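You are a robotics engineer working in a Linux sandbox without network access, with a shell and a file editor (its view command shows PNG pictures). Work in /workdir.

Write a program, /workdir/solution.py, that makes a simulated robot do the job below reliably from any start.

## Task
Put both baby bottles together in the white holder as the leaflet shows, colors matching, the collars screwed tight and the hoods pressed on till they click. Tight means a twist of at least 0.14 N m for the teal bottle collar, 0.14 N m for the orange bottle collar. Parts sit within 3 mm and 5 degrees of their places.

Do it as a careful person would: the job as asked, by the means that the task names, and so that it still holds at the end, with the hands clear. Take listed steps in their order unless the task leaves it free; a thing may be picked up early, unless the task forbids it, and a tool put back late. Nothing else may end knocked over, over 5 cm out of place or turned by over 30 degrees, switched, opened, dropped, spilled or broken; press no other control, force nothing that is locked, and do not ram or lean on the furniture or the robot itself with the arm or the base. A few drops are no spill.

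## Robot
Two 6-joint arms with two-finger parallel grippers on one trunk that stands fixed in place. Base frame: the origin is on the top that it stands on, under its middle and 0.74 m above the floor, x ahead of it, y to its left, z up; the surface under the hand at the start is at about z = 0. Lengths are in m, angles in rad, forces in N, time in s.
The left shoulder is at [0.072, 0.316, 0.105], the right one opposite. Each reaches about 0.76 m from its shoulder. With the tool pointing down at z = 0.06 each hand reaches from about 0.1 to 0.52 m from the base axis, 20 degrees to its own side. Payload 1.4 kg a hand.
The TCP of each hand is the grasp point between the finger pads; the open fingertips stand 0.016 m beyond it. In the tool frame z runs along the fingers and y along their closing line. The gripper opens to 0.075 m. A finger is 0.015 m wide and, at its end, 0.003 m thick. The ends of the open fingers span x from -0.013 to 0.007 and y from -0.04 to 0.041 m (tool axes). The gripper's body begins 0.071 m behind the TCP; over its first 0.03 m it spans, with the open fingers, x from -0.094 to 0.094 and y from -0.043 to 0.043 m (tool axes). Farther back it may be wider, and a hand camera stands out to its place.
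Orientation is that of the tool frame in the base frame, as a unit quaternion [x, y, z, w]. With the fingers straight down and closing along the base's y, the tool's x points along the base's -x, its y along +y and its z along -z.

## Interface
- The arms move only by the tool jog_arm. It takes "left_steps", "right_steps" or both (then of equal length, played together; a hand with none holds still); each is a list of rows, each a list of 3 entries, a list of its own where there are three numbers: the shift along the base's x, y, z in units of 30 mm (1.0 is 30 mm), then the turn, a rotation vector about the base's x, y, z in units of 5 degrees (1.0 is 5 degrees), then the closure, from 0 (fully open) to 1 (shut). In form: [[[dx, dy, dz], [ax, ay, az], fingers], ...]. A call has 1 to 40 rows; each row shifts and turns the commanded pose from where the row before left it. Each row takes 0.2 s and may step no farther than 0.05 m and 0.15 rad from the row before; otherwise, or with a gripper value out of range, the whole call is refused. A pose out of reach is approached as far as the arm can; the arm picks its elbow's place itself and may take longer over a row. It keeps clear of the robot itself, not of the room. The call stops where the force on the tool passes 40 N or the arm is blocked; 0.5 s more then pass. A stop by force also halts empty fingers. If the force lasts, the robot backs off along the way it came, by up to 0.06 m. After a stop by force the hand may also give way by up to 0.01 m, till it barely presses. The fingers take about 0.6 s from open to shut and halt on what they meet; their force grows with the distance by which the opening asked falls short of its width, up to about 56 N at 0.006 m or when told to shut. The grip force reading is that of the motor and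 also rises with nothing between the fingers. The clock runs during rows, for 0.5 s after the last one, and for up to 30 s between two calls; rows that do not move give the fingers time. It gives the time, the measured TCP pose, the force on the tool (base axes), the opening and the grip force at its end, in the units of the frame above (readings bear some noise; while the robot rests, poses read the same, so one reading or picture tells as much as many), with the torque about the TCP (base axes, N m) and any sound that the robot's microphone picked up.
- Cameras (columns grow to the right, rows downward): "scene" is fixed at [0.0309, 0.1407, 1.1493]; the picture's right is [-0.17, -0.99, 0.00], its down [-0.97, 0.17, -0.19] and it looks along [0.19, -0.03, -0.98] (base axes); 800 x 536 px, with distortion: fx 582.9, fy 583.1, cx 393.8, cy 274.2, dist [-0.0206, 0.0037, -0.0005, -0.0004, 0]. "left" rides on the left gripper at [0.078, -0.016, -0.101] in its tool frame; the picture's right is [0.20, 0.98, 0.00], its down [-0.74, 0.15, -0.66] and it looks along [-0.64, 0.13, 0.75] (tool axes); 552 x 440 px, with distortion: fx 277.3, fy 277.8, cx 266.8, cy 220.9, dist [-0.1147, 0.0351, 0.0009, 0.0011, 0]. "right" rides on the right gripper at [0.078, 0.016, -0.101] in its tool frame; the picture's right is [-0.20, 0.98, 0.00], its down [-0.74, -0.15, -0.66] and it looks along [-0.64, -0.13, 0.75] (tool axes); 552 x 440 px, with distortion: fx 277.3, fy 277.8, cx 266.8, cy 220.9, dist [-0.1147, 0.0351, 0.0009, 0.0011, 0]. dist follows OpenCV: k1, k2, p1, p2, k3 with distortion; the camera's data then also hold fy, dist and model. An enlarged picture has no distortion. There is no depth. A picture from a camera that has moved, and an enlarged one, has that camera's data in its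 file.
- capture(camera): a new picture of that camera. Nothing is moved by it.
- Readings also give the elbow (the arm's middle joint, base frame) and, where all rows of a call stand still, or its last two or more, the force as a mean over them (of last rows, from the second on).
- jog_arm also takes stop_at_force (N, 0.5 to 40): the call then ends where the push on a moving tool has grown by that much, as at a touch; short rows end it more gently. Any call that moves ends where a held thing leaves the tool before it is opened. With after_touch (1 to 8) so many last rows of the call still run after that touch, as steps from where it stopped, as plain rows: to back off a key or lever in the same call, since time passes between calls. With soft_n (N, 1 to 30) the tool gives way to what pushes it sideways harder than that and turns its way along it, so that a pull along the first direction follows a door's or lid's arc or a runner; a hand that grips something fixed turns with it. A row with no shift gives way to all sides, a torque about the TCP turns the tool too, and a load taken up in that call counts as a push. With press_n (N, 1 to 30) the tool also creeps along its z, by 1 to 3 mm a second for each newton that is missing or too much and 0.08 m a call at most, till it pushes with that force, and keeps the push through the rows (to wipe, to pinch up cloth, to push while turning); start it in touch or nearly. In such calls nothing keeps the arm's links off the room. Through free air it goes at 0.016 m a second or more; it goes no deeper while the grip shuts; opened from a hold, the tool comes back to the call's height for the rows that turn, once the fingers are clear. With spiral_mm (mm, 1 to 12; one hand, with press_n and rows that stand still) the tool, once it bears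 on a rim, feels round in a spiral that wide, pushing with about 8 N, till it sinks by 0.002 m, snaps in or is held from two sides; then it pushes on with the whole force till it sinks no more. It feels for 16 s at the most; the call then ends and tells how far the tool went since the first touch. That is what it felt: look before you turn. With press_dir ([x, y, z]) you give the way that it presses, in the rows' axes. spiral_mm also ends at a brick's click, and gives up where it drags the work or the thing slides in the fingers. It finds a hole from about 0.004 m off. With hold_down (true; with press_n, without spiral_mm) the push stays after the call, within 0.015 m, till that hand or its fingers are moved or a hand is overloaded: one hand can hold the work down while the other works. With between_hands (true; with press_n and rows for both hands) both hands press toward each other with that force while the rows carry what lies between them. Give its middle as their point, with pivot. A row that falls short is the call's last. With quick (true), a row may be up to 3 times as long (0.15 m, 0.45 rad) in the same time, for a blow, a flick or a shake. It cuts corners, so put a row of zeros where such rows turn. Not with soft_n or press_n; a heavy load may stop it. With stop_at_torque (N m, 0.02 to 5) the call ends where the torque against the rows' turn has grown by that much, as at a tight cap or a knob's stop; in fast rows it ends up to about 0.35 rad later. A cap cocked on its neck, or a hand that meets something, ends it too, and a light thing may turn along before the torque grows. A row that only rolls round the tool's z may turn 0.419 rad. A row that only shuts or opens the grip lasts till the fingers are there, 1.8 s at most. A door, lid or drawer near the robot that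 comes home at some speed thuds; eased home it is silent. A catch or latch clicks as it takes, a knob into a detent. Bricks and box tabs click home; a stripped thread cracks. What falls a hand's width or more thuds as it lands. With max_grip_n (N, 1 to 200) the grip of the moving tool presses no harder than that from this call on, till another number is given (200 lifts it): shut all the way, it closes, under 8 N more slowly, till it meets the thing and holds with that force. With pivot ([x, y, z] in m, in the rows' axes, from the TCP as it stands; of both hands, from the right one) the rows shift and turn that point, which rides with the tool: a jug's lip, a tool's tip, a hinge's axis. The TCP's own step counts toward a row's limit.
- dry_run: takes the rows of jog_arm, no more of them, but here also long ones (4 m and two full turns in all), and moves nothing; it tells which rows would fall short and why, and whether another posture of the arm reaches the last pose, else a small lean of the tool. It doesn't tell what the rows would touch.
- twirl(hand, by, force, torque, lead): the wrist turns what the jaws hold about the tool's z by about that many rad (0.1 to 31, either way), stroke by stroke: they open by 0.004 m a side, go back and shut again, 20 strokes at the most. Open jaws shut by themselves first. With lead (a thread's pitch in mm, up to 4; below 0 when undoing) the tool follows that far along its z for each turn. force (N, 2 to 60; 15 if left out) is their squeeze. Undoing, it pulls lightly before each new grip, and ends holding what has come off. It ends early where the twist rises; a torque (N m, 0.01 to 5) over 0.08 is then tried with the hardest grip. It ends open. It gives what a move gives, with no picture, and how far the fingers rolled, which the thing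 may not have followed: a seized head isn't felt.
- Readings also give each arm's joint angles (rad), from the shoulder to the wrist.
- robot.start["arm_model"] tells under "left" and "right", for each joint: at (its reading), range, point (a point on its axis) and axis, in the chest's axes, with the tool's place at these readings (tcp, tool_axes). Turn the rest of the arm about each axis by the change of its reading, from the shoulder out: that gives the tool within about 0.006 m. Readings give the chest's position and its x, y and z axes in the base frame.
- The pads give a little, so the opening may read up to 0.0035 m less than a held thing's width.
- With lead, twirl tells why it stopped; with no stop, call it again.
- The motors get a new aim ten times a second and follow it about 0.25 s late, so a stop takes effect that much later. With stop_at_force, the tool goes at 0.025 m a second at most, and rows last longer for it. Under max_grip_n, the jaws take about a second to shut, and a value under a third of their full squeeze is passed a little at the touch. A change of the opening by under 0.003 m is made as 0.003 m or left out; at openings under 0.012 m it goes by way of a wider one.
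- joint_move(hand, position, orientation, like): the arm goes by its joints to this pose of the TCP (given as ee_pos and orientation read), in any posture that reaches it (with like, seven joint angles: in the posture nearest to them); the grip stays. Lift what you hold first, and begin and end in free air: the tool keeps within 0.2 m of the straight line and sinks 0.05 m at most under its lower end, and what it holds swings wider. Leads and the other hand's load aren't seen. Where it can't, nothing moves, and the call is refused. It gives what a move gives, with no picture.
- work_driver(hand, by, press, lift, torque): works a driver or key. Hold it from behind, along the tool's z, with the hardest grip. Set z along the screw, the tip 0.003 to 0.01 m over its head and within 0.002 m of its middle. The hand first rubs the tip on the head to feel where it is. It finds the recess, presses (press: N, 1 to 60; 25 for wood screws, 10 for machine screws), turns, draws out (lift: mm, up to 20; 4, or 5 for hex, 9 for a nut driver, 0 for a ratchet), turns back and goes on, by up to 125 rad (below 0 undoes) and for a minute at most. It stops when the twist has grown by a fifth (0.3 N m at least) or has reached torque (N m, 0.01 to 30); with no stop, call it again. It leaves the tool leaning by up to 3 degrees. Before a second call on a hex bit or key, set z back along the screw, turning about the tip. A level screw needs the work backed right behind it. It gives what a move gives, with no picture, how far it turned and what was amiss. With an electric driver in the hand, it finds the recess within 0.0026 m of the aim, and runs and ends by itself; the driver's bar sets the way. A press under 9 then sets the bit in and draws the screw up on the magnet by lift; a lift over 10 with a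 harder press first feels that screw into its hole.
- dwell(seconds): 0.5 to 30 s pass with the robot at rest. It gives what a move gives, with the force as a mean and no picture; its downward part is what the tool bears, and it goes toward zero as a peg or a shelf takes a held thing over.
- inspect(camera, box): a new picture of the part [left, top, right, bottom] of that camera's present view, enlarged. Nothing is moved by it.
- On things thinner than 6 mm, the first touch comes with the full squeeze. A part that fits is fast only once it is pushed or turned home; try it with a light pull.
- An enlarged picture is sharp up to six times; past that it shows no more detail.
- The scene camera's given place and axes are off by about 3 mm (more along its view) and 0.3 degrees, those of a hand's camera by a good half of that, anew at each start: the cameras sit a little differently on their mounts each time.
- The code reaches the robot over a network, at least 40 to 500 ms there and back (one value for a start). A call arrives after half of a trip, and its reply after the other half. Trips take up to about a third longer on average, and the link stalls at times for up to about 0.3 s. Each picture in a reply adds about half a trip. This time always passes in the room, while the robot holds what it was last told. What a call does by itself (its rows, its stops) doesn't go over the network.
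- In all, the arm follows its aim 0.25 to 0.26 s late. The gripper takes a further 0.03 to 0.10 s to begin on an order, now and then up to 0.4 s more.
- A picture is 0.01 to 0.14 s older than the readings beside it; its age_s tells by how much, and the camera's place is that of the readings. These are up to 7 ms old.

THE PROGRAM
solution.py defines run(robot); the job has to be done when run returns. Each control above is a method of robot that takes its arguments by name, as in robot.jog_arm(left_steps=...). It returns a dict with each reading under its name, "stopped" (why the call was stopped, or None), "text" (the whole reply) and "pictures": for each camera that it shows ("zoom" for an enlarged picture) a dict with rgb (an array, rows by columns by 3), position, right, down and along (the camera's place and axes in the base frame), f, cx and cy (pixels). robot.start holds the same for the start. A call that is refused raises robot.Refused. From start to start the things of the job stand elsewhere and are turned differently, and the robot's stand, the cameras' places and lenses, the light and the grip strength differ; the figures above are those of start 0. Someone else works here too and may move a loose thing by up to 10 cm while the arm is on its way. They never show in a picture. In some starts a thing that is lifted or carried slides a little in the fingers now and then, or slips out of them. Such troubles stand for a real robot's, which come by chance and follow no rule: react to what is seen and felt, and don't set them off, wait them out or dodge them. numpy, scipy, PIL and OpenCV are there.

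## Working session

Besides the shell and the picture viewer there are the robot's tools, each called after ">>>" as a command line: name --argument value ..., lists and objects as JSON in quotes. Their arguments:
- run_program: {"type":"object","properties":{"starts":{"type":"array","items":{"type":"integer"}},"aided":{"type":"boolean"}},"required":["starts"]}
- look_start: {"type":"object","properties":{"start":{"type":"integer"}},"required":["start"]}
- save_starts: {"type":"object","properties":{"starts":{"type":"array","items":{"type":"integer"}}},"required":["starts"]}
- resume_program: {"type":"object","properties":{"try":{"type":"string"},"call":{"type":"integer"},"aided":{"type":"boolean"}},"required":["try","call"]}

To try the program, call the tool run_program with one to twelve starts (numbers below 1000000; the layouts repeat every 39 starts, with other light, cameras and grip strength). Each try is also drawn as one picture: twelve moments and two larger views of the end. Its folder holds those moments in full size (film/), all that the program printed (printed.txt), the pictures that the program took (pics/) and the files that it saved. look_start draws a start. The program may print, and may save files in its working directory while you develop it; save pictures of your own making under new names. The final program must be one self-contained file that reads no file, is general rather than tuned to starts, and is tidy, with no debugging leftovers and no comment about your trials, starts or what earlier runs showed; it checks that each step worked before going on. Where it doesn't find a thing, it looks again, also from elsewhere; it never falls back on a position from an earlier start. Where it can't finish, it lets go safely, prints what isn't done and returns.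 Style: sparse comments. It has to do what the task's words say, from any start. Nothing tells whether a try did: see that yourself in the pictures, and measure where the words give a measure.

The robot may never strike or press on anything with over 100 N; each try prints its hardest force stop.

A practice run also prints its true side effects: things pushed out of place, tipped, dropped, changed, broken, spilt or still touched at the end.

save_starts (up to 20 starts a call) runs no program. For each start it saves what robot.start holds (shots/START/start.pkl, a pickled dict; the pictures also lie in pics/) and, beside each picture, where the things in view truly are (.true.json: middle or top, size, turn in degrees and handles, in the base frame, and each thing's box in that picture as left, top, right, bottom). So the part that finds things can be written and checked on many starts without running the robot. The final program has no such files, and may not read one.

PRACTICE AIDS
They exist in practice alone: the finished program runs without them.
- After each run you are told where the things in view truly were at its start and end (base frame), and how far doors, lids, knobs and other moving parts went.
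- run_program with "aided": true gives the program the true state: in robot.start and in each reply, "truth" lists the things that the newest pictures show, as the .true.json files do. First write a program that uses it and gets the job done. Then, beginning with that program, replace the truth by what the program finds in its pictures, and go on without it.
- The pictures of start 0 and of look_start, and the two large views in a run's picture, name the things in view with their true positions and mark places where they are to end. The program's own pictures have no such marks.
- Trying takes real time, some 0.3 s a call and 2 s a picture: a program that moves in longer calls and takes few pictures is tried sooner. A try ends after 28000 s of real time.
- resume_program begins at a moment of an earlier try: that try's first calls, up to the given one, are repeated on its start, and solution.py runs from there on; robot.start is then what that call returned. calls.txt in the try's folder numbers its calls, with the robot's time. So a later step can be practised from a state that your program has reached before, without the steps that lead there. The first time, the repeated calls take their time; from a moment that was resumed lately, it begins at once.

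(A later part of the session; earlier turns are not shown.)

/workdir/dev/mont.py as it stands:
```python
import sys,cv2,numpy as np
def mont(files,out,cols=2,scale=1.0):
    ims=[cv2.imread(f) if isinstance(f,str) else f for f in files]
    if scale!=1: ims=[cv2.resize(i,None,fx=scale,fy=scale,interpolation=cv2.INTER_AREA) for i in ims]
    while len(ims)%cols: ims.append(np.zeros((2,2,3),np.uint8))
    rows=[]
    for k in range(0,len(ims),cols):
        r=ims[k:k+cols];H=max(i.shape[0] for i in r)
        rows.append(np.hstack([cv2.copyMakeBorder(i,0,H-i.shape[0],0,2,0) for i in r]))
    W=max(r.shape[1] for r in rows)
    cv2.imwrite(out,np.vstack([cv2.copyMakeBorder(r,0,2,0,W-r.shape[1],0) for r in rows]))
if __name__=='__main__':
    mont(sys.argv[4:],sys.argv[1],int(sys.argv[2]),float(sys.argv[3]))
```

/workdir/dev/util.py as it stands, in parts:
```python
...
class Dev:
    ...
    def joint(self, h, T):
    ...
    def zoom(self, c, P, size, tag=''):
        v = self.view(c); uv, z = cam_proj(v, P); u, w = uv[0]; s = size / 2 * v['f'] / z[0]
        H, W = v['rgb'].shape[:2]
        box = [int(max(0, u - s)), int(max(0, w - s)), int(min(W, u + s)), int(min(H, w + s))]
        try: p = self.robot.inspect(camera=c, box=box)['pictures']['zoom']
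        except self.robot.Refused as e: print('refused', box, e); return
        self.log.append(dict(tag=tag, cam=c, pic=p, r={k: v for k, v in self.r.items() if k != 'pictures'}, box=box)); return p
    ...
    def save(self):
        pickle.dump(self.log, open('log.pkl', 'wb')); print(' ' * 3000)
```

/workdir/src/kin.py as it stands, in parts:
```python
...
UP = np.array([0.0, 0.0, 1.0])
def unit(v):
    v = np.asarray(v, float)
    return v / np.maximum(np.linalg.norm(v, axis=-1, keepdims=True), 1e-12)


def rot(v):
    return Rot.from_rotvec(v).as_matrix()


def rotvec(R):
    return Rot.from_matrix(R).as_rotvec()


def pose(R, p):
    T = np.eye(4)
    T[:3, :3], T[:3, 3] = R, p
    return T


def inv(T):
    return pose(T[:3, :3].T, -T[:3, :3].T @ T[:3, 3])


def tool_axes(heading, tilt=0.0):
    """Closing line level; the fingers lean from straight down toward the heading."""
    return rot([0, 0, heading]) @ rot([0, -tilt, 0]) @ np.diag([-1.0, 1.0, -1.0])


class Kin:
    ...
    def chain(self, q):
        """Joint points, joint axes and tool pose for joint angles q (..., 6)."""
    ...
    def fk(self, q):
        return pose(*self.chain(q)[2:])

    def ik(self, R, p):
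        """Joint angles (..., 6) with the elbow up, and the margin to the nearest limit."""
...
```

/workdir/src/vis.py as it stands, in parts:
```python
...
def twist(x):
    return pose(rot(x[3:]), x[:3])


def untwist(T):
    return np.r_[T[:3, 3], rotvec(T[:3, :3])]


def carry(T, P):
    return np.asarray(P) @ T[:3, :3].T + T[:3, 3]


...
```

View /workdir/v/a.png

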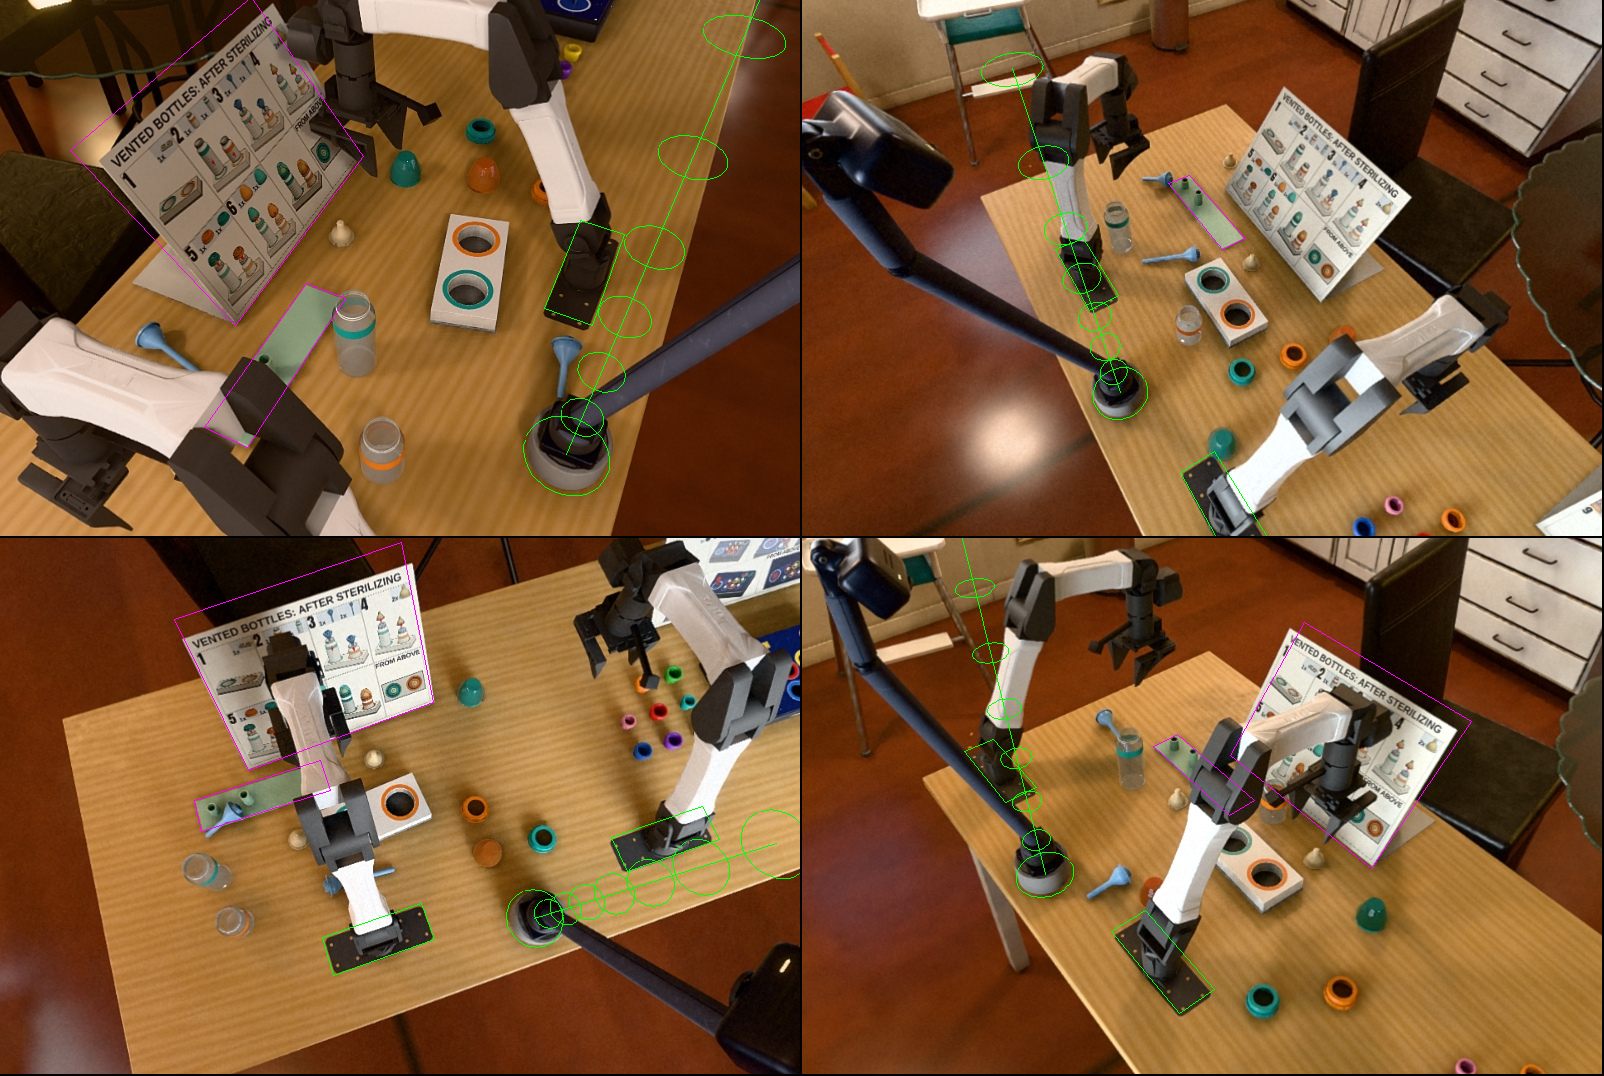

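```bash
cd /workdir; cat > src/arm.py <<'E'


def adjoint(T):
    R, (x, y, z) = T[:3, :3], T[:3, 3]
    A = np.zeros((6, 6))
    A[:3, :3] = A[3:, 3:] = R
    A[:3, 3:] = np.array([[0, -z, y], [z, 0, -x], [-y, x, 0]]) @ R
    return A


def shifted(T, d):
    T = np.array(T)
    T[..., :3, 3] += d
    return T


def gap(A, B):
    return np.linalg.norm(A[:3, 3] - B[:3, 3]), np.linalg.norm(rotvec(A[:3, :3] @ B[:3, :3].T))


class Block:
    """A box or a round post (half sizes r, r, h) to keep clear of."""

    def __init__(self, T, half, round=False):
        self.T, self.half, self.round = T, np.asarray(half, float), round
        self.back, self.reach = inv(T), np.linalg.norm(self.half)

    def distance(self, P):
        L = np.abs(carry(self.back, P))
        if self.round:
            d = np.stack([np.hypot(L[..., 0], L[..., 1]) - self.half[0], L[..., 2] - self.half[2]], -1)
        else:
            d = L - self.half
        return np.linalg.norm(np.maximum(d, 0), axis=-1) + np.minimum(d.max(-1), 0)


def post(x, y, r, top):
    return Block(pose(np.eye(3), [x, y, 0]), [r, r, top], True)


def rod(a, b, r):
    a, b = np.asarray(a, float), np.asarray(b, float)
    return Block(pose(frame_along(b - a), (a + b) / 2), [r, r, np.linalg.norm(b - a) / 2], True)


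def frame_along(z):
    """Axes with the given z and a level y."""
    z = unit(z)
    y = np.cross(UP, z) if abs(z[2]) < 0.999 else np.cross(z, [1, 0, 0])
    return np.stack([np.cross(unit(y), z), unit(y), z], 1)


# Balls (x, y beyond the pad, z, radius) that cover a finger, and the rest of the hand.
FINGER = np.array([(3.5, 1.5, 12.5, 3.5), (-3, 1.5, 12.5, 3.5), (3, 2, 5, 4), (-4, 2, 5, 4), (-10, 2, 4, 4),
                   (2, 3, -4, 5), (-8, 3, -4, 5), (-17, 3, -6, 5), (0, 6, -16, 7), (-14, 6, -16, 7), (-28, 6, -20, 7),
                   (-3, 9, -30, 10), (-22, 9, -30, 10), (-42, 9, -35, 10), (-6, 14, -48, 14), (-32, 14, -48, 14),
                   (-58, 14, -50, 14), (-82, 14, -57, 13)]) / 1000
PALM = np.array([(x, y, -76, 16) for x in (-7, -32, -57, -82) for y in (-29, 0, 29)] +
                [(-44, 0, -108, 34), (-44, 0, -140, 33), (-44, 0, -175, 32), (-85, 0, -98, 20)]) / 1000
STALK = np.array([(0, 3, -117, 12), (22, 7, -116, 12), (44, 11, -114, 12), (64, 14, -112, 12), (87, 17, -110, 22)]) / 1000
FIXTURES = [post(0, 0, 0.057, 0.13), rod([0, 0, 0.1], [-0.2, 0, 0.55], 0.035)]
for _y in (-0.3, 0.3):
    FIXTURES += [post(0.06, _y, 0.052, 0.15), Block(pose(np.eye(3), [0.06, _y, 0]), [0.038, 0.102, 0.022])]


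class Arm:
    """One arm, with a model of how its true pose differs from its readings."""
    DEG = np.pi / 180
    MEAN = np.r_[0, 0, 0, np.array([0, -0.5, 0, 0, 0, 0, 0, 0, 0, 0.16, 0.16, 0.5, 0.5]) * DEG]
    SIGMA = np.r_[0.006, 0.006, 0.005, np.array([0.5, 0.8, 0.4, 0.7, 0.8, 1.0, 2.5, 3, 2.5, 0.06, 0.08, 0.4, 0.6]) * DEG]

    def __init__(self, side):
        self.side, self.kin = side, Kin(side)
        self.error = self.MEAN.copy()
        self.load = None
        self.closure, self.opening = 0.0, 0.075

    def sag(self, q, error):
        P, A, R, p = self.kin.chain(q)
        masses = [(1.2, (P[..., 1, :] + P[..., 2, :]) / 2), (1.0, (P[..., 2, :] + P[..., 3, :]) / 2),
                  (0.45, (P[..., 3, :] + P[..., 4, :]) / 2), (1.0, p + R @ [-0.042, 0, -0.113])]
        dq = np.zeros(np.shape(q)) + error[6:12]
        for j in range(1, 5):
            moment = sum(m * (c - P[..., j, :]) for m, c in masses[j - 1:])
            dq[..., j] += error[11 + j] * 9.81 * np.sum(A[..., j, :] * np.cross(UP, moment), -1)
        return dq

    def footing(self, error):
        return pose(np.eye(3), self.kin.base) @ twist(error[:6]) @ pose(np.eye(3), -self.kin.base)

    def true(self, q, error=None):
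        error = self.error if error is None else error
        return self.footing(error) @ self.kin.fk(q + self.sag(q, error))

    def jacobian(self, q):
        back = inv(self.true(q))
        return np.stack([untwist(back @ self.true(q, self.error + d)) / 1e-4 for d in np.eye(16) * 1e-4], 1)

    def solve(self, T):
        """Joint readings that truly put the tool at T (..., 4, 4), and their margin to limits and singularities."""
        T = inv(self.footing(self.error)) @ T
        true, margin = self.kin.ik(T[..., :3, :3], T[..., :3, 3])
        q = true - self.sag(true - self.error[6:12], self.error)
        return q, np.where(margin < -0.2, margin, self.freedom(q))

    def freedom(self, q):
        P = self.kin.chain(q)[0]
        out = np.sum((P[..., 4, :2] - P[..., 0, :2]) * unit(P[..., 1, :2] - P[..., 0, :2]), -1)
        lo, hi = np.maximum(self.kin.LO, [-2.2, -9, 0.5, -9, 0.25, -9]), np.minimum(self.kin.HI, [2.2, 9, 9, 9, 2.89, 9])
        return np.minimum(np.minimum(q - lo, hi - q).min(-1), (out - 0.06) * 4)

    def hand_balls(self, opening):
        fingers = FINGER + [0, opening / 2, 0, 0]
        return np.vstack([fingers, fingers * [1, -1, 1, 1], PALM, STALK * [1, self.kin.s, 1, 1]])

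    def balls(self, q, opening=None, load=None):
        """Centres (..., n, 3) and radii of balls that cover the links, the hand and a load (balls in tool axes)."""
        P, A, R, p = self.kin.chain(q + self.sag(q, self.error))
        sh, el, w4, w5 = (P[..., i, :] for i in range(1, 5))
        knee = el + 0.045 * np.cross(unit(w4 - el), A[..., 1, :])
        links = [(sh + (el - sh) * t, 0.045) for t in (0.25, 0.5, 0.75)] + [(el, 0.055), (knee, 0.05)]
        links += [(knee + (w4 - knee) * t, 0.04) for t in (0.2, 0.4, 0.6, 0.8)]
        links += [(w4, 0.047), (w5 - 0.055 * self.kin.s * A[..., 4, :], 0.045)]
        hand = self.hand_balls(self.opening if opening is None else opening)
        if load is not None:
            hand = np.vstack([hand, load])
        C = np.concatenate([np.stack([c for c, _ in links], -2), p[..., None, :] + hand[:, :3] @ np.swapaxes(R, -1, -2)], -2)
        return carry(self.footing(self.error), C), np.r_[[r for _, r in links], hand[:, 3]]


LINKS = 11


def clearance(arm, Q, blocks, other=None, opening=None, load=None, floor=0.0):
    """Least distance, up to 0.05 m, of the arm at each of Q (n, 6) from the blocks, the table and both arms."""
    C, r = arm.balls(Q, opening, load)
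    D = np.minimum(C[..., 2] - floor - r, 0.05)
    D[:, :3] = 0.05
    for b in blocks + FIXTURES:
        near = np.linalg.norm(C - b.T[:3, 3], axis=-1) < b.reach + r + 0.05
        if np.allclose(b.T[:2, 3], arm.kin.base[:2]):
            near[:, :4] = False
        if near.any():
            D[near] = np.minimum(D[near], b.distance(C[near]) - np.broadcast_to(r, near.shape)[near])
    D = D.min(1)
    free = np.r_[LINKS:LINKS + 2 * len(FINGER) + 12, LINKS + 2 * len(FINGER) + len(PALM):len(r)]
    own = np.linalg.norm(C[:, free, None] - C[:, None, :9], axis=-1) - r[free, None] - r[:9]
    D = np.minimum(D, own.min((1, 2)) + 0.004)
    if other is not None:
        O, s = other
        for c, radius in zip(O, s):
            near = np.linalg.norm(C[:, [3, 7, 9, LINKS]] - c, axis=-1).min(1) < 0.3
            if near.any():
                D[near] = np.minimum(D[near], (np.linalg.norm(C[near] - c, axis=-1) - r).min(1) - radius - 0.008)
    return D


LEVER = np.array([0.45, 0.45, 0.4, 0.27, 0.2, 0.13])


def between(a, b, step=0.02):
    n = int(np.linalg.norm((b - a) * LEVER) / step) + 1
    return a + (b - a) * np.linspace(0, 1, n + 1)[:, None]


def find_route(arm, start, goal, room, rng, margin=0.02):
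    """Joint waypoints from start to goal that keep the margin, or less only close to the ends; None if there are none."""
    ends = np.array([start, goal])
    tight, cramped = room(ends) - 0.003, arm.freedom(ends) - 0.01

    def ok(Q):
        away = np.linalg.norm((Q[:, None] - ends) * LEVER, axis=-1)
        need = np.minimum(margin, (tight + 0.25 * np.maximum(away - 0.02, 0)).min(1))
        return (room(Q) >= need) & (arm.freedom(Q) >= np.minimum(0.02, (cramped + 0.2 * away).min(1)))

    def clear(a, b):
        return ok(between(a, b)).all()

    def grow(tree, target):
        i = int(np.argmin(np.linalg.norm((np.array([q for q, _ in tree]) - target) * LEVER, axis=1)))
        Q = between(tree[i][0], target)
        good = ok(Q)
        n = len(Q) if good.all() else int(np.argmin(good))
        for k in sorted({*range(5, n, 5), n - 1} if n > 1 else ()):
            tree.append((Q[k], i))
            i = len(tree) - 1
        return n == len(Q), n > 1

    def trace(tree):
        i, out = len(tree) - 1, []
        while i is not None:
            out.append(tree[i][0])
            i = tree[i][1]
        return out

    if clear(start, goal):
        return [start, goal]
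    trees = [[(start, None)], [(goal, None)]]
    for i in range(500):
        a, b = trees[i % 2], trees[1 - i % 2]
        target = start + (goal - start) * rng.uniform(0, 1) + rng.normal(0, 0.2 + i / 400, 6) - [0, 0.25, 0.25, 0, 0, 0]
        if grow(a, np.clip(target, arm.kin.LO, arm.kin.HI))[1] and grow(b, a[-1][0])[0]:
            path = trace(trees[0])[::-1] + trace(trees[1])
            out, k = [start], 0
            while k < len(path) - 1:
                k = next((j for j in range(len(path) - 1, k + 1, -1) if clear(path[k], path[j])), k + 1)
                out.append(path[k])
            return out
    return None
E
python3 - <<'E'
s=open('/workdir/src/kin.py').read()
s=s.replace('''    T = np.eye(4)
    T[:3, :3], T[:3, 3] = R, p
    return T
''','''    T = np.zeros(np.broadcast_shapes(np.shape(R)[:-2], np.shape(p)[:-1]) + (4, 4))
    T[..., :3, :3], T[..., :3, 3], T[..., 3, 3] = R, p, 1
    return T
''')
open('/workdir/src/kin.py','w').write(s)
E
cat > dev/e4.py <<'E'
def truth_blocks(things, skip=()):
    B = []
    for o in things:
        if o['name'] in skip: continue
        T = pose(rot([0, 0, np.radians(o['yaw'])]), o['centre']); s = np.array(o['size']) / 2
        if o['tilt'] > 45: B.append(post(*o['centre'][:2], s[2] + .005, 0.045))
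        elif o['name'] in ('bottle holder', 'drying stand'): B.append(Block(T, s))
        elif o['name'] != 'leaflet': B.append(Block(T, s, True))
    return B
def run(robot):
    d = Dev(robot); rng = np.random.default_rng(0)
    A = {h: Arm(h) for h in d.K}
    for a in A.values(): a.error[:] = 0
    things = robot.start['truth']
    fixed = [Block(pose(rot([0, 0.49, 0]), [0.57, 0.0, 0.133]), [0.01, 0.25, 0.16])]
    def go(h, q):
        o = 'left' if h == 'right' else 'right'
        room = lambda Q: clearance(A[h], Q, truth_blocks(things) + fixed, A[o].balls(d.q(o)[0]))
        t0 = time.time()
        path = find_route(A[h], d.q(h)[0], q, room, rng, 0.03); print('route', path and len(path), time.time() - t0)
        if path is None: return False
        for p in path[1:]: d.joint(h, A[h].kin.fk(p))
        return True
    home = np.array([-0.7, -0.5, 1.5, 1.2, 1.57, 0])
    for h in A: go(h, home)
    for h, names in (('right', ['wide teat', 'teal bottle collar', 'teal bottle hood']), ('left', ['short baby bottle', 'tall baby bottle', 'long vent tube', 'short vent tube', 'bottle holder'])):
        for name in names:
            for tilt in (0.0, 0.35, 0.72):
                o = min((o for o in things if o['name'] == name), key=lambda o: o['centre'][1]); P = np.array(o['centre'])
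                size = max(o['size']) if 'holder' not in name else 0.12
                best = None
                for head in np.arange(0, 6.28, 0.15):
                    for dist in (0.17, 0.2, 0.24):
                        dist += size - 0.04
                        R = tool_axes(head, tilt); ray = R @ unit([-0.5, 0, 0.86])
                        T = pose(R, P - dist * ray - R @ [0.078, 0, -0.101]); q, m = A[h].solve(T)
                        if m < 0.03: continue
                        c = clearance(A[h], q[None], truth_blocks(things) + fixed)[0]
                        sc = min(c, .03) * 10 - dist - 0.02 * np.abs(q - d.q(h)[0]).sum()
                        if 'tube' in name: sc += 0.3 * abs(np.cos(head - np.radians(o['yaw'])))
                        if c > 0.015 and (best is None or sc > best[0]): best = (sc, q)
                if best is None or not go(h, best[1]): print('none', name, tilt); continue
                r = robot.capture(camera=h); things = r['truth']
                o = min((o for o in things if o['name'] == name), key=lambda o: o['centre'][1])
                if 'box' not in o: continue
                b = np.array(o['box']) + [-8, -8, 8, 8]
                p = robot.inspect(camera=h, box=np.clip(b, 0, [552, 440, 552, 440]).tolist())['pictures']['zoom']
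                d.log.append(dict(tag=name, cam=h, pic=p, r=d.r, o=o))
        go(h, home)
    d.save()
E
cat src/kin.py src/vis.py src/arm.py dev/util.py dev/e4.py > solution.py
```

```text
(no output)
```

>>> run_program --starts '[38]' --aided true

```text
start 38: the program ran to its end; ended at 90 s after 58 calls; force stops 0; side effects: none; picture: runs/008_start38/film.png
truly, at the start (base frame, m): bottle holder middle [0.285, 0.016, 0.016], turned -89.0 degrees; tall baby bottle middle [0.312, 0.46, 0.07], turned 114.0 degrees; long vent tube middle [0.301, 0.261, 0.013], turned -117.0 degrees; wide teat middle [0.412, 0.025, 0.019], turned 153.0 degrees; short baby bottle middle [0.12, -0.017, 0.045], turned 83.0 degrees; short vent tube middle [0.581, 0.263, 0.013], turned -85.0 degrees; wide teat middle [0.06, 0.157, 0.019], turned 174.0 degrees; teal bottle collar middle [0.269, -0.326, 0.01], turned 18.0 degrees; teal bottle hood middle [0.395, -0.067, 0.024], turned 67.0 degrees; orange bottle collar middle [0.123, 0.066, 0.01], turned -178.0 degrees; orange bottle hood middle [0.225, -0.183, 0.024], turned 157.0 degrees; drying stand middle [0.41, 0.235, 0.023], turned -90.0 degrees; pink button rim middle [0.315, -0.54, 0.012], turned -90.0 degrees; blue button rim middle [0.245, -0.54, 0.012], turned -90.0 degrees; leaflet middle [0.576, -0.03, 0.133], turned -88.0 degrees; orange button rim middle [0.385, -0.61, 0.012], turned -90.0 degrees
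truly, at the end (base frame, m): bottle holder middle [0.285, 0.016, 0.016], turned -89.0 degrees; tall baby bottle middle [0.312, 0.46, 0.07], turned 114.0 degrees; long vent tube middle [0.301, 0.261, 0.013], turned -117.0 degrees; wide teat middle [0.412, 0.025, 0.019], turned 153.0 degrees; short baby bottle middle [0.12, -0.017, 0.045], turned 83.0 degrees; short vent tube middle [0.581, 0.263, 0.013], turned -85.0 degrees; wide teat middle [0.06, 0.157, 0.019], turned 174.0 degrees; teal bottle collar middle [0.269, -0.326, 0.01], turned 18.0 degrees; teal bottle hood middle [0.395, -0.067, 0.024], turned 67.0 degrees; orange bottle collar middle [0.123, 0.066, 0.01], turned -178.0 degrees; orange bottle hood middle [0.225, -0.183, 0.024], turned 157.0 degrees; blue button rim middle [0.245, -0.54, 0.012], turned -90.0 degrees; pink button rim middle [0.315, -0.54, 0.012], turned -90.0 degrees; purple button rim middle [0.245, -0.61, 0.012], turned -90.0 degrees; red button rim middle [0.315, -0.61, 0.012], turned -90.0 degrees; orange button rim middle [0.385, -0.61, 0.012], turned -90.0 degrees
```

```bash
cd /workdir; d=$(ls -d runs/* | tail -1); echo $d; grep -v joint $d/printed.txt | cut -c1-100 | tr '\n' ';' | tr -s ' '; python3 dev/mont.py v/a.png 4 0.8 $(ls $d/pics/*zoom.png | head -12);  python3 dev/mont.py v/b.png 4 0.8 $(ls $d/pics/*zoom.png | tail -n +13)
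```

```text
runs/008_start38
route 2 0.008754491806030273;route 2 0.010225057601928711;route 2 0.009528398513793945;route 3 0.022895336151123047;route 3 0.02211904525756836;route 3 0.09208893775939941;route 2 0.006490230560302734;route 3 0.03403902053833008;route 2 0.008181333541870117;route 2 0.0054662227630615234;route 2 0.0056345462799072266;route 2 0.010385274887084961;route 2 0.009114980697631836;route 2 0.006399869918823242;route 2 0.006003379821777344;none tall baby bottle 0.0;route 3 0.04402422904968262;route 2 0.006253719329833984;route 3 0.047040700912475586;route 2 0.006241559982299805;route 3 0.037760257720947266;none short vent tube 0.0;route 3 0.07557892799377441;route 2 0.0065765380859375;route 3 0.16080427169799805;route 2 0.006609678268432617;route 2 0.00636744499206543;route 3 0.03565096855163574; ;ls: cannot access 'runs/008_start38/pics/*zoom.png': No such file or directory
Traceback (most recent call last):
  File "/workdir/dev/mont.py", line 13, in <module>
    mont(sys.argv[4:],sys.argv[1],int(sys.argv[2]),float(sys.argv[3]))
    ~~~~^^^^^^^^^^^^^^^^^^^^^^^^^^^^^^^^^^^^^^^^^^^^^^^^^^^^^^^^^^^^^^
  File "/workdir/dev/mont.py", line 10, in mont
    W=max(r.shape[1] for r in rows)
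ValueError: max() iterable argument is empty
ls: cannot access 'runs/008_start38/pics/*zoom.png': No such file or directory
Traceback (most recent call last):
  File "/workdir/dev/mont.py", line 13, in <module>
    mont(sys.argv[4:],sys.argv[1],int(sys.argv[2]),float(sys.argv[3]))
    ~~~~^^^^^^^^^^^^^^^^^^^^^^^^^^^^^^^^^^^^^^^^^^^^^^^^^^^^^^^^^^^^^^
  File "/workdir/dev/mont.py", line 10, in mont
    W=max(r.shape[1] for r in rows)
ValueError: max() iterable argument is empty
```

View /workdir/v/a.png

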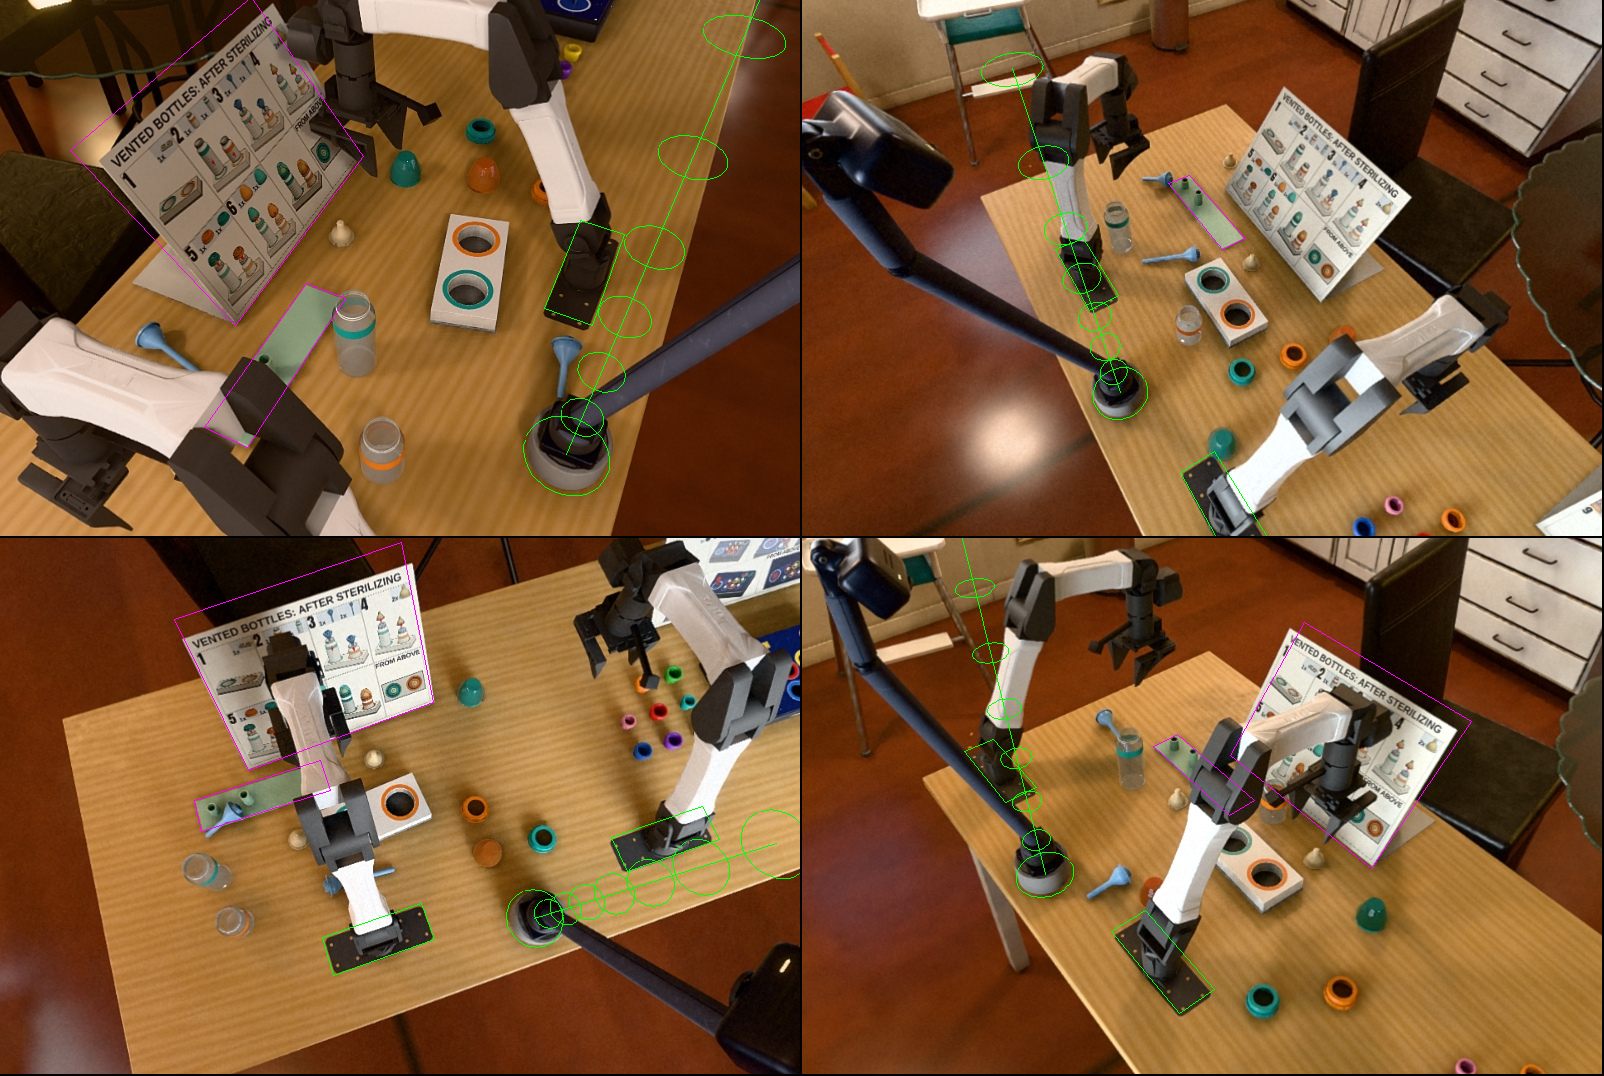

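View /workdir/v/b.png

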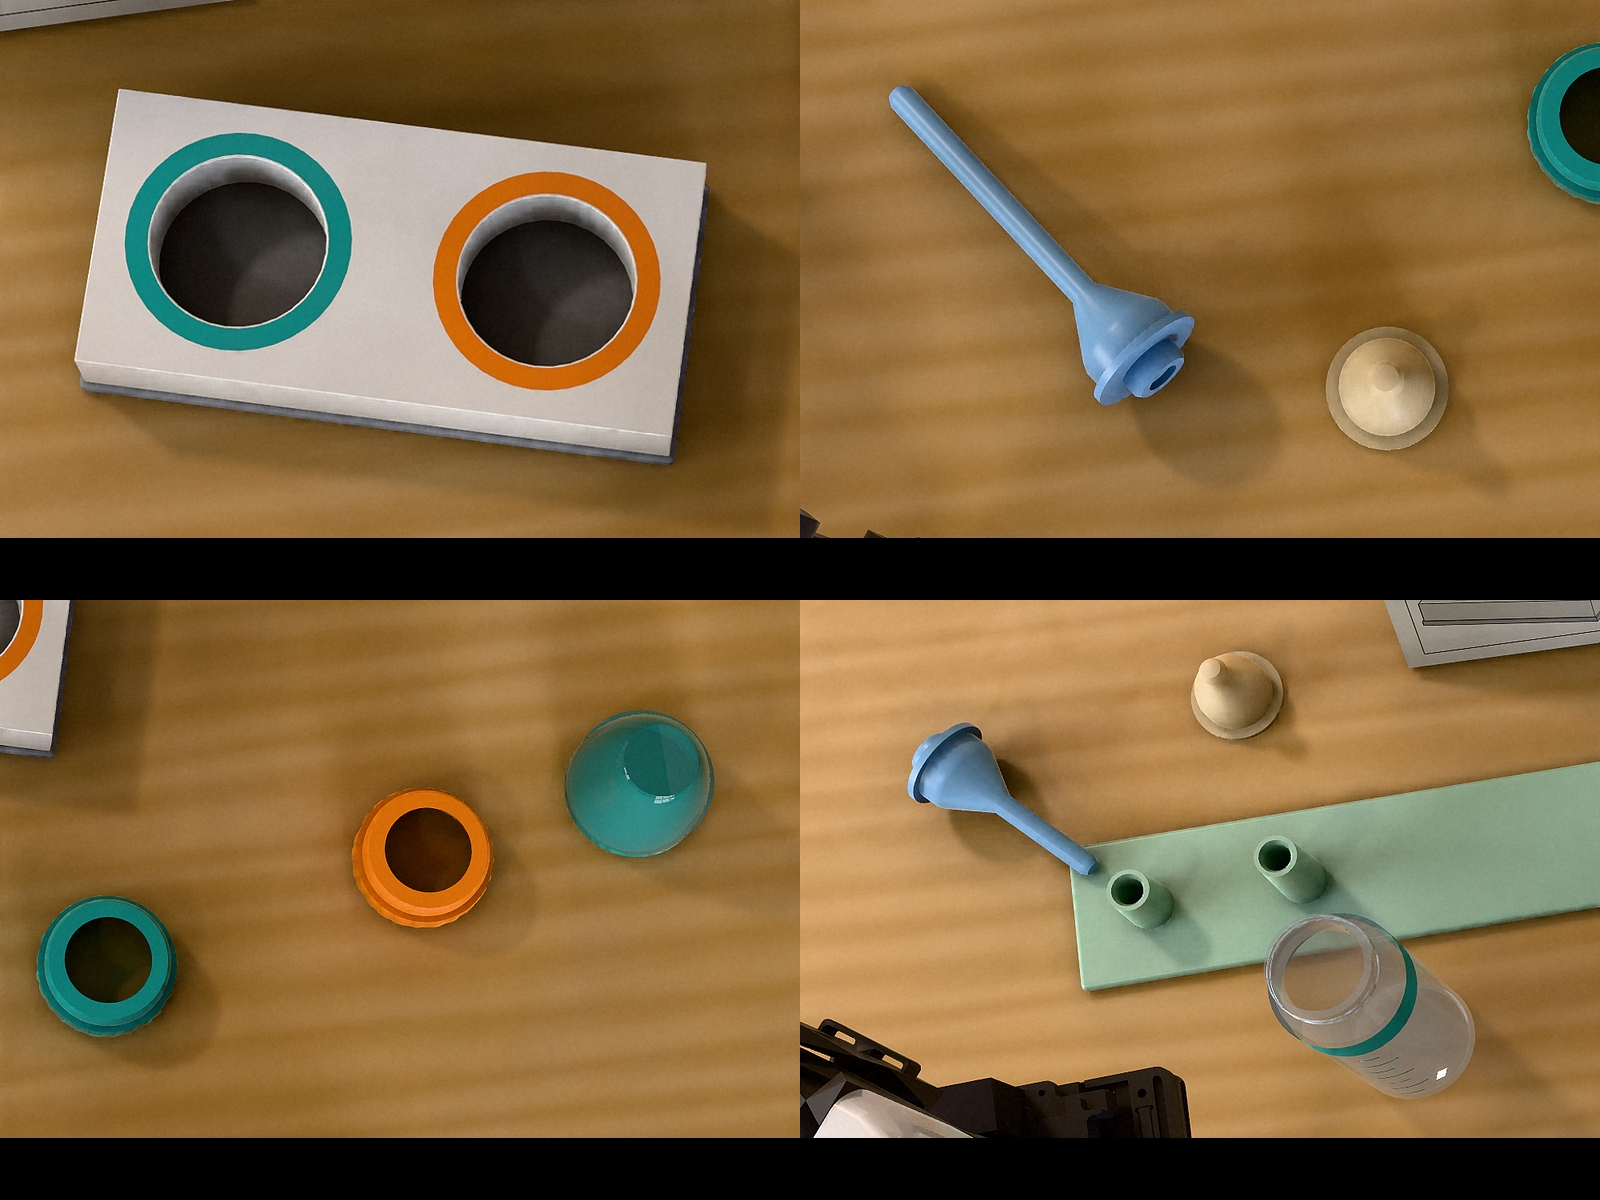

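```bash
cd /workdir; rm v/*.png; python3 - <<'E'
s=open('dev/e4.py').read()
a=s.index("                if 'box' not in o"); b=s.index("        go(h, home)\n    d.save")
s=s[:a]+"                d.zoom(h, o['centre'], size * 1.05 + 0.03, name); d.log[-1]['o'] = o\n"+s[b:]
s=s.replace("r = robot.capture(camera=h); things = r['truth']","things = d.r.get('truth', things)")
open('dev/e4.py','w').write(s)
E
cat src/kin.py src/vis.py src/arm.py dev/util.py dev/e4.py > solution.py
```

```text
(no output)
```

>>> run_program --starts '[38]' --aided true

```text
start 38: the program ran to its end; ended at 90 s after 58 calls; force stops 0; side effects: none; picture: runs/009_start38/film.png
truly, at the start (base frame, m): bottle holder middle [0.285, 0.016, 0.016], turned -89.0 degrees; tall baby bottle middle [0.312, 0.46, 0.07], turned 114.0 degrees; long vent tube middle [0.301, 0.261, 0.013], turned -117.0 degrees; wide teat middle [0.412, 0.025, 0.019], turned 153.0 degrees; short baby bottle middle [0.12, -0.017, 0.045], turned 83.0 degrees; short vent tube middle [0.581, 0.263, 0.013], turned -85.0 degrees; wide teat middle [0.06, 0.157, 0.019], turned 174.0 degrees; teal bottle collar middle [0.269, -0.326, 0.01], turned 18.0 degrees; teal bottle hood middle [0.395, -0.067, 0.024], turned 67.0 degrees; orange bottle collar middle [0.123, 0.066, 0.01], turned -178.0 degrees; orange bottle hood middle [0.225, -0.183, 0.024], turned 157.0 degrees; drying stand middle [0.41, 0.235, 0.023], turned -90.0 degrees; pink button rim middle [0.315, -0.54, 0.012], turned -90.0 degrees; blue button rim middle [0.245, -0.54, 0.012], turned -90.0 degrees; leaflet middle [0.576, -0.03, 0.133], turned -88.0 degrees; orange button rim middle [0.385, -0.61, 0.012], turned -90.0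 degrees
truly, at the end (base frame, m): bottle holder middle [0.285, 0.016, 0.016], turned -89.0 degrees; tall baby bottle middle [0.312, 0.46, 0.07], turned 114.0 degrees; long vent tube middle [0.301, 0.261, 0.013], turned -117.0 degrees; wide teat middle [0.412, 0.025, 0.019], turned 153.0 degrees; short baby bottle middle [0.12, -0.017, 0.045], turned 83.0 degrees; short vent tube middle [0.581, 0.263, 0.013], turned -85.0 degrees; wide teat middle [0.06, 0.157, 0.019], turned 174.0 degrees; teal bottle collar middle [0.269, -0.326, 0.01], turned 18.0 degrees; teal bottle hood middle [0.395, -0.067, 0.024], turned 67.0 degrees; orange bottle collar middle [0.123, 0.066, 0.01], turned -178.0 degrees; orange bottle hood middle [0.225, -0.183, 0.024], turned 157.0 degrees; blue button rim middle [0.245, -0.54, 0.012], turned -90.0 degrees; pink button rim middle [0.315, -0.54, 0.012], turned -90.0 degrees; purple button rim middle [0.245, -0.61, 0.012], turned -90.0 degrees; red button rim middle [0.315, -0.61, 0.012], turned -90.0 degrees; orange button rim middle [0.385, -0.61, 0.012], turned -90.0 degrees
```

```bash
cd /workdir; d=$(ls -d runs/* | tail -1); echo $d; python3 dev/mont.py v/a.png 3 1 $(ls $d/pics/*zoom.png | head -9);  python3 dev/mont.py v/b.png 4 0.85 $(ls $d/pics/*zoom.png | tail -n +10); ls v
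```

```text
runs/009_start38
a.png
b.png
```

```bash
cd /workdir; ls; ls v src dev runs
```

```text
dev
pics
runs
shots
solution.py
src
start0
v
dev:
cal1.pkl
cal1.py
cal2.py
cal3.py
cal4.py
col.py
e1.py
e2.py
e3.py
e4.py
g1.py
g2.py
mont.py
mont2.py
show.py
stats.py
tk.py
util.py

runs:
003_start0
004_start11
005_start0
006_start0
007_start29
007_start38
008_start38
009_start38

src:
arm.py
kin.py
vis.py

v:
a.png
b.png
```

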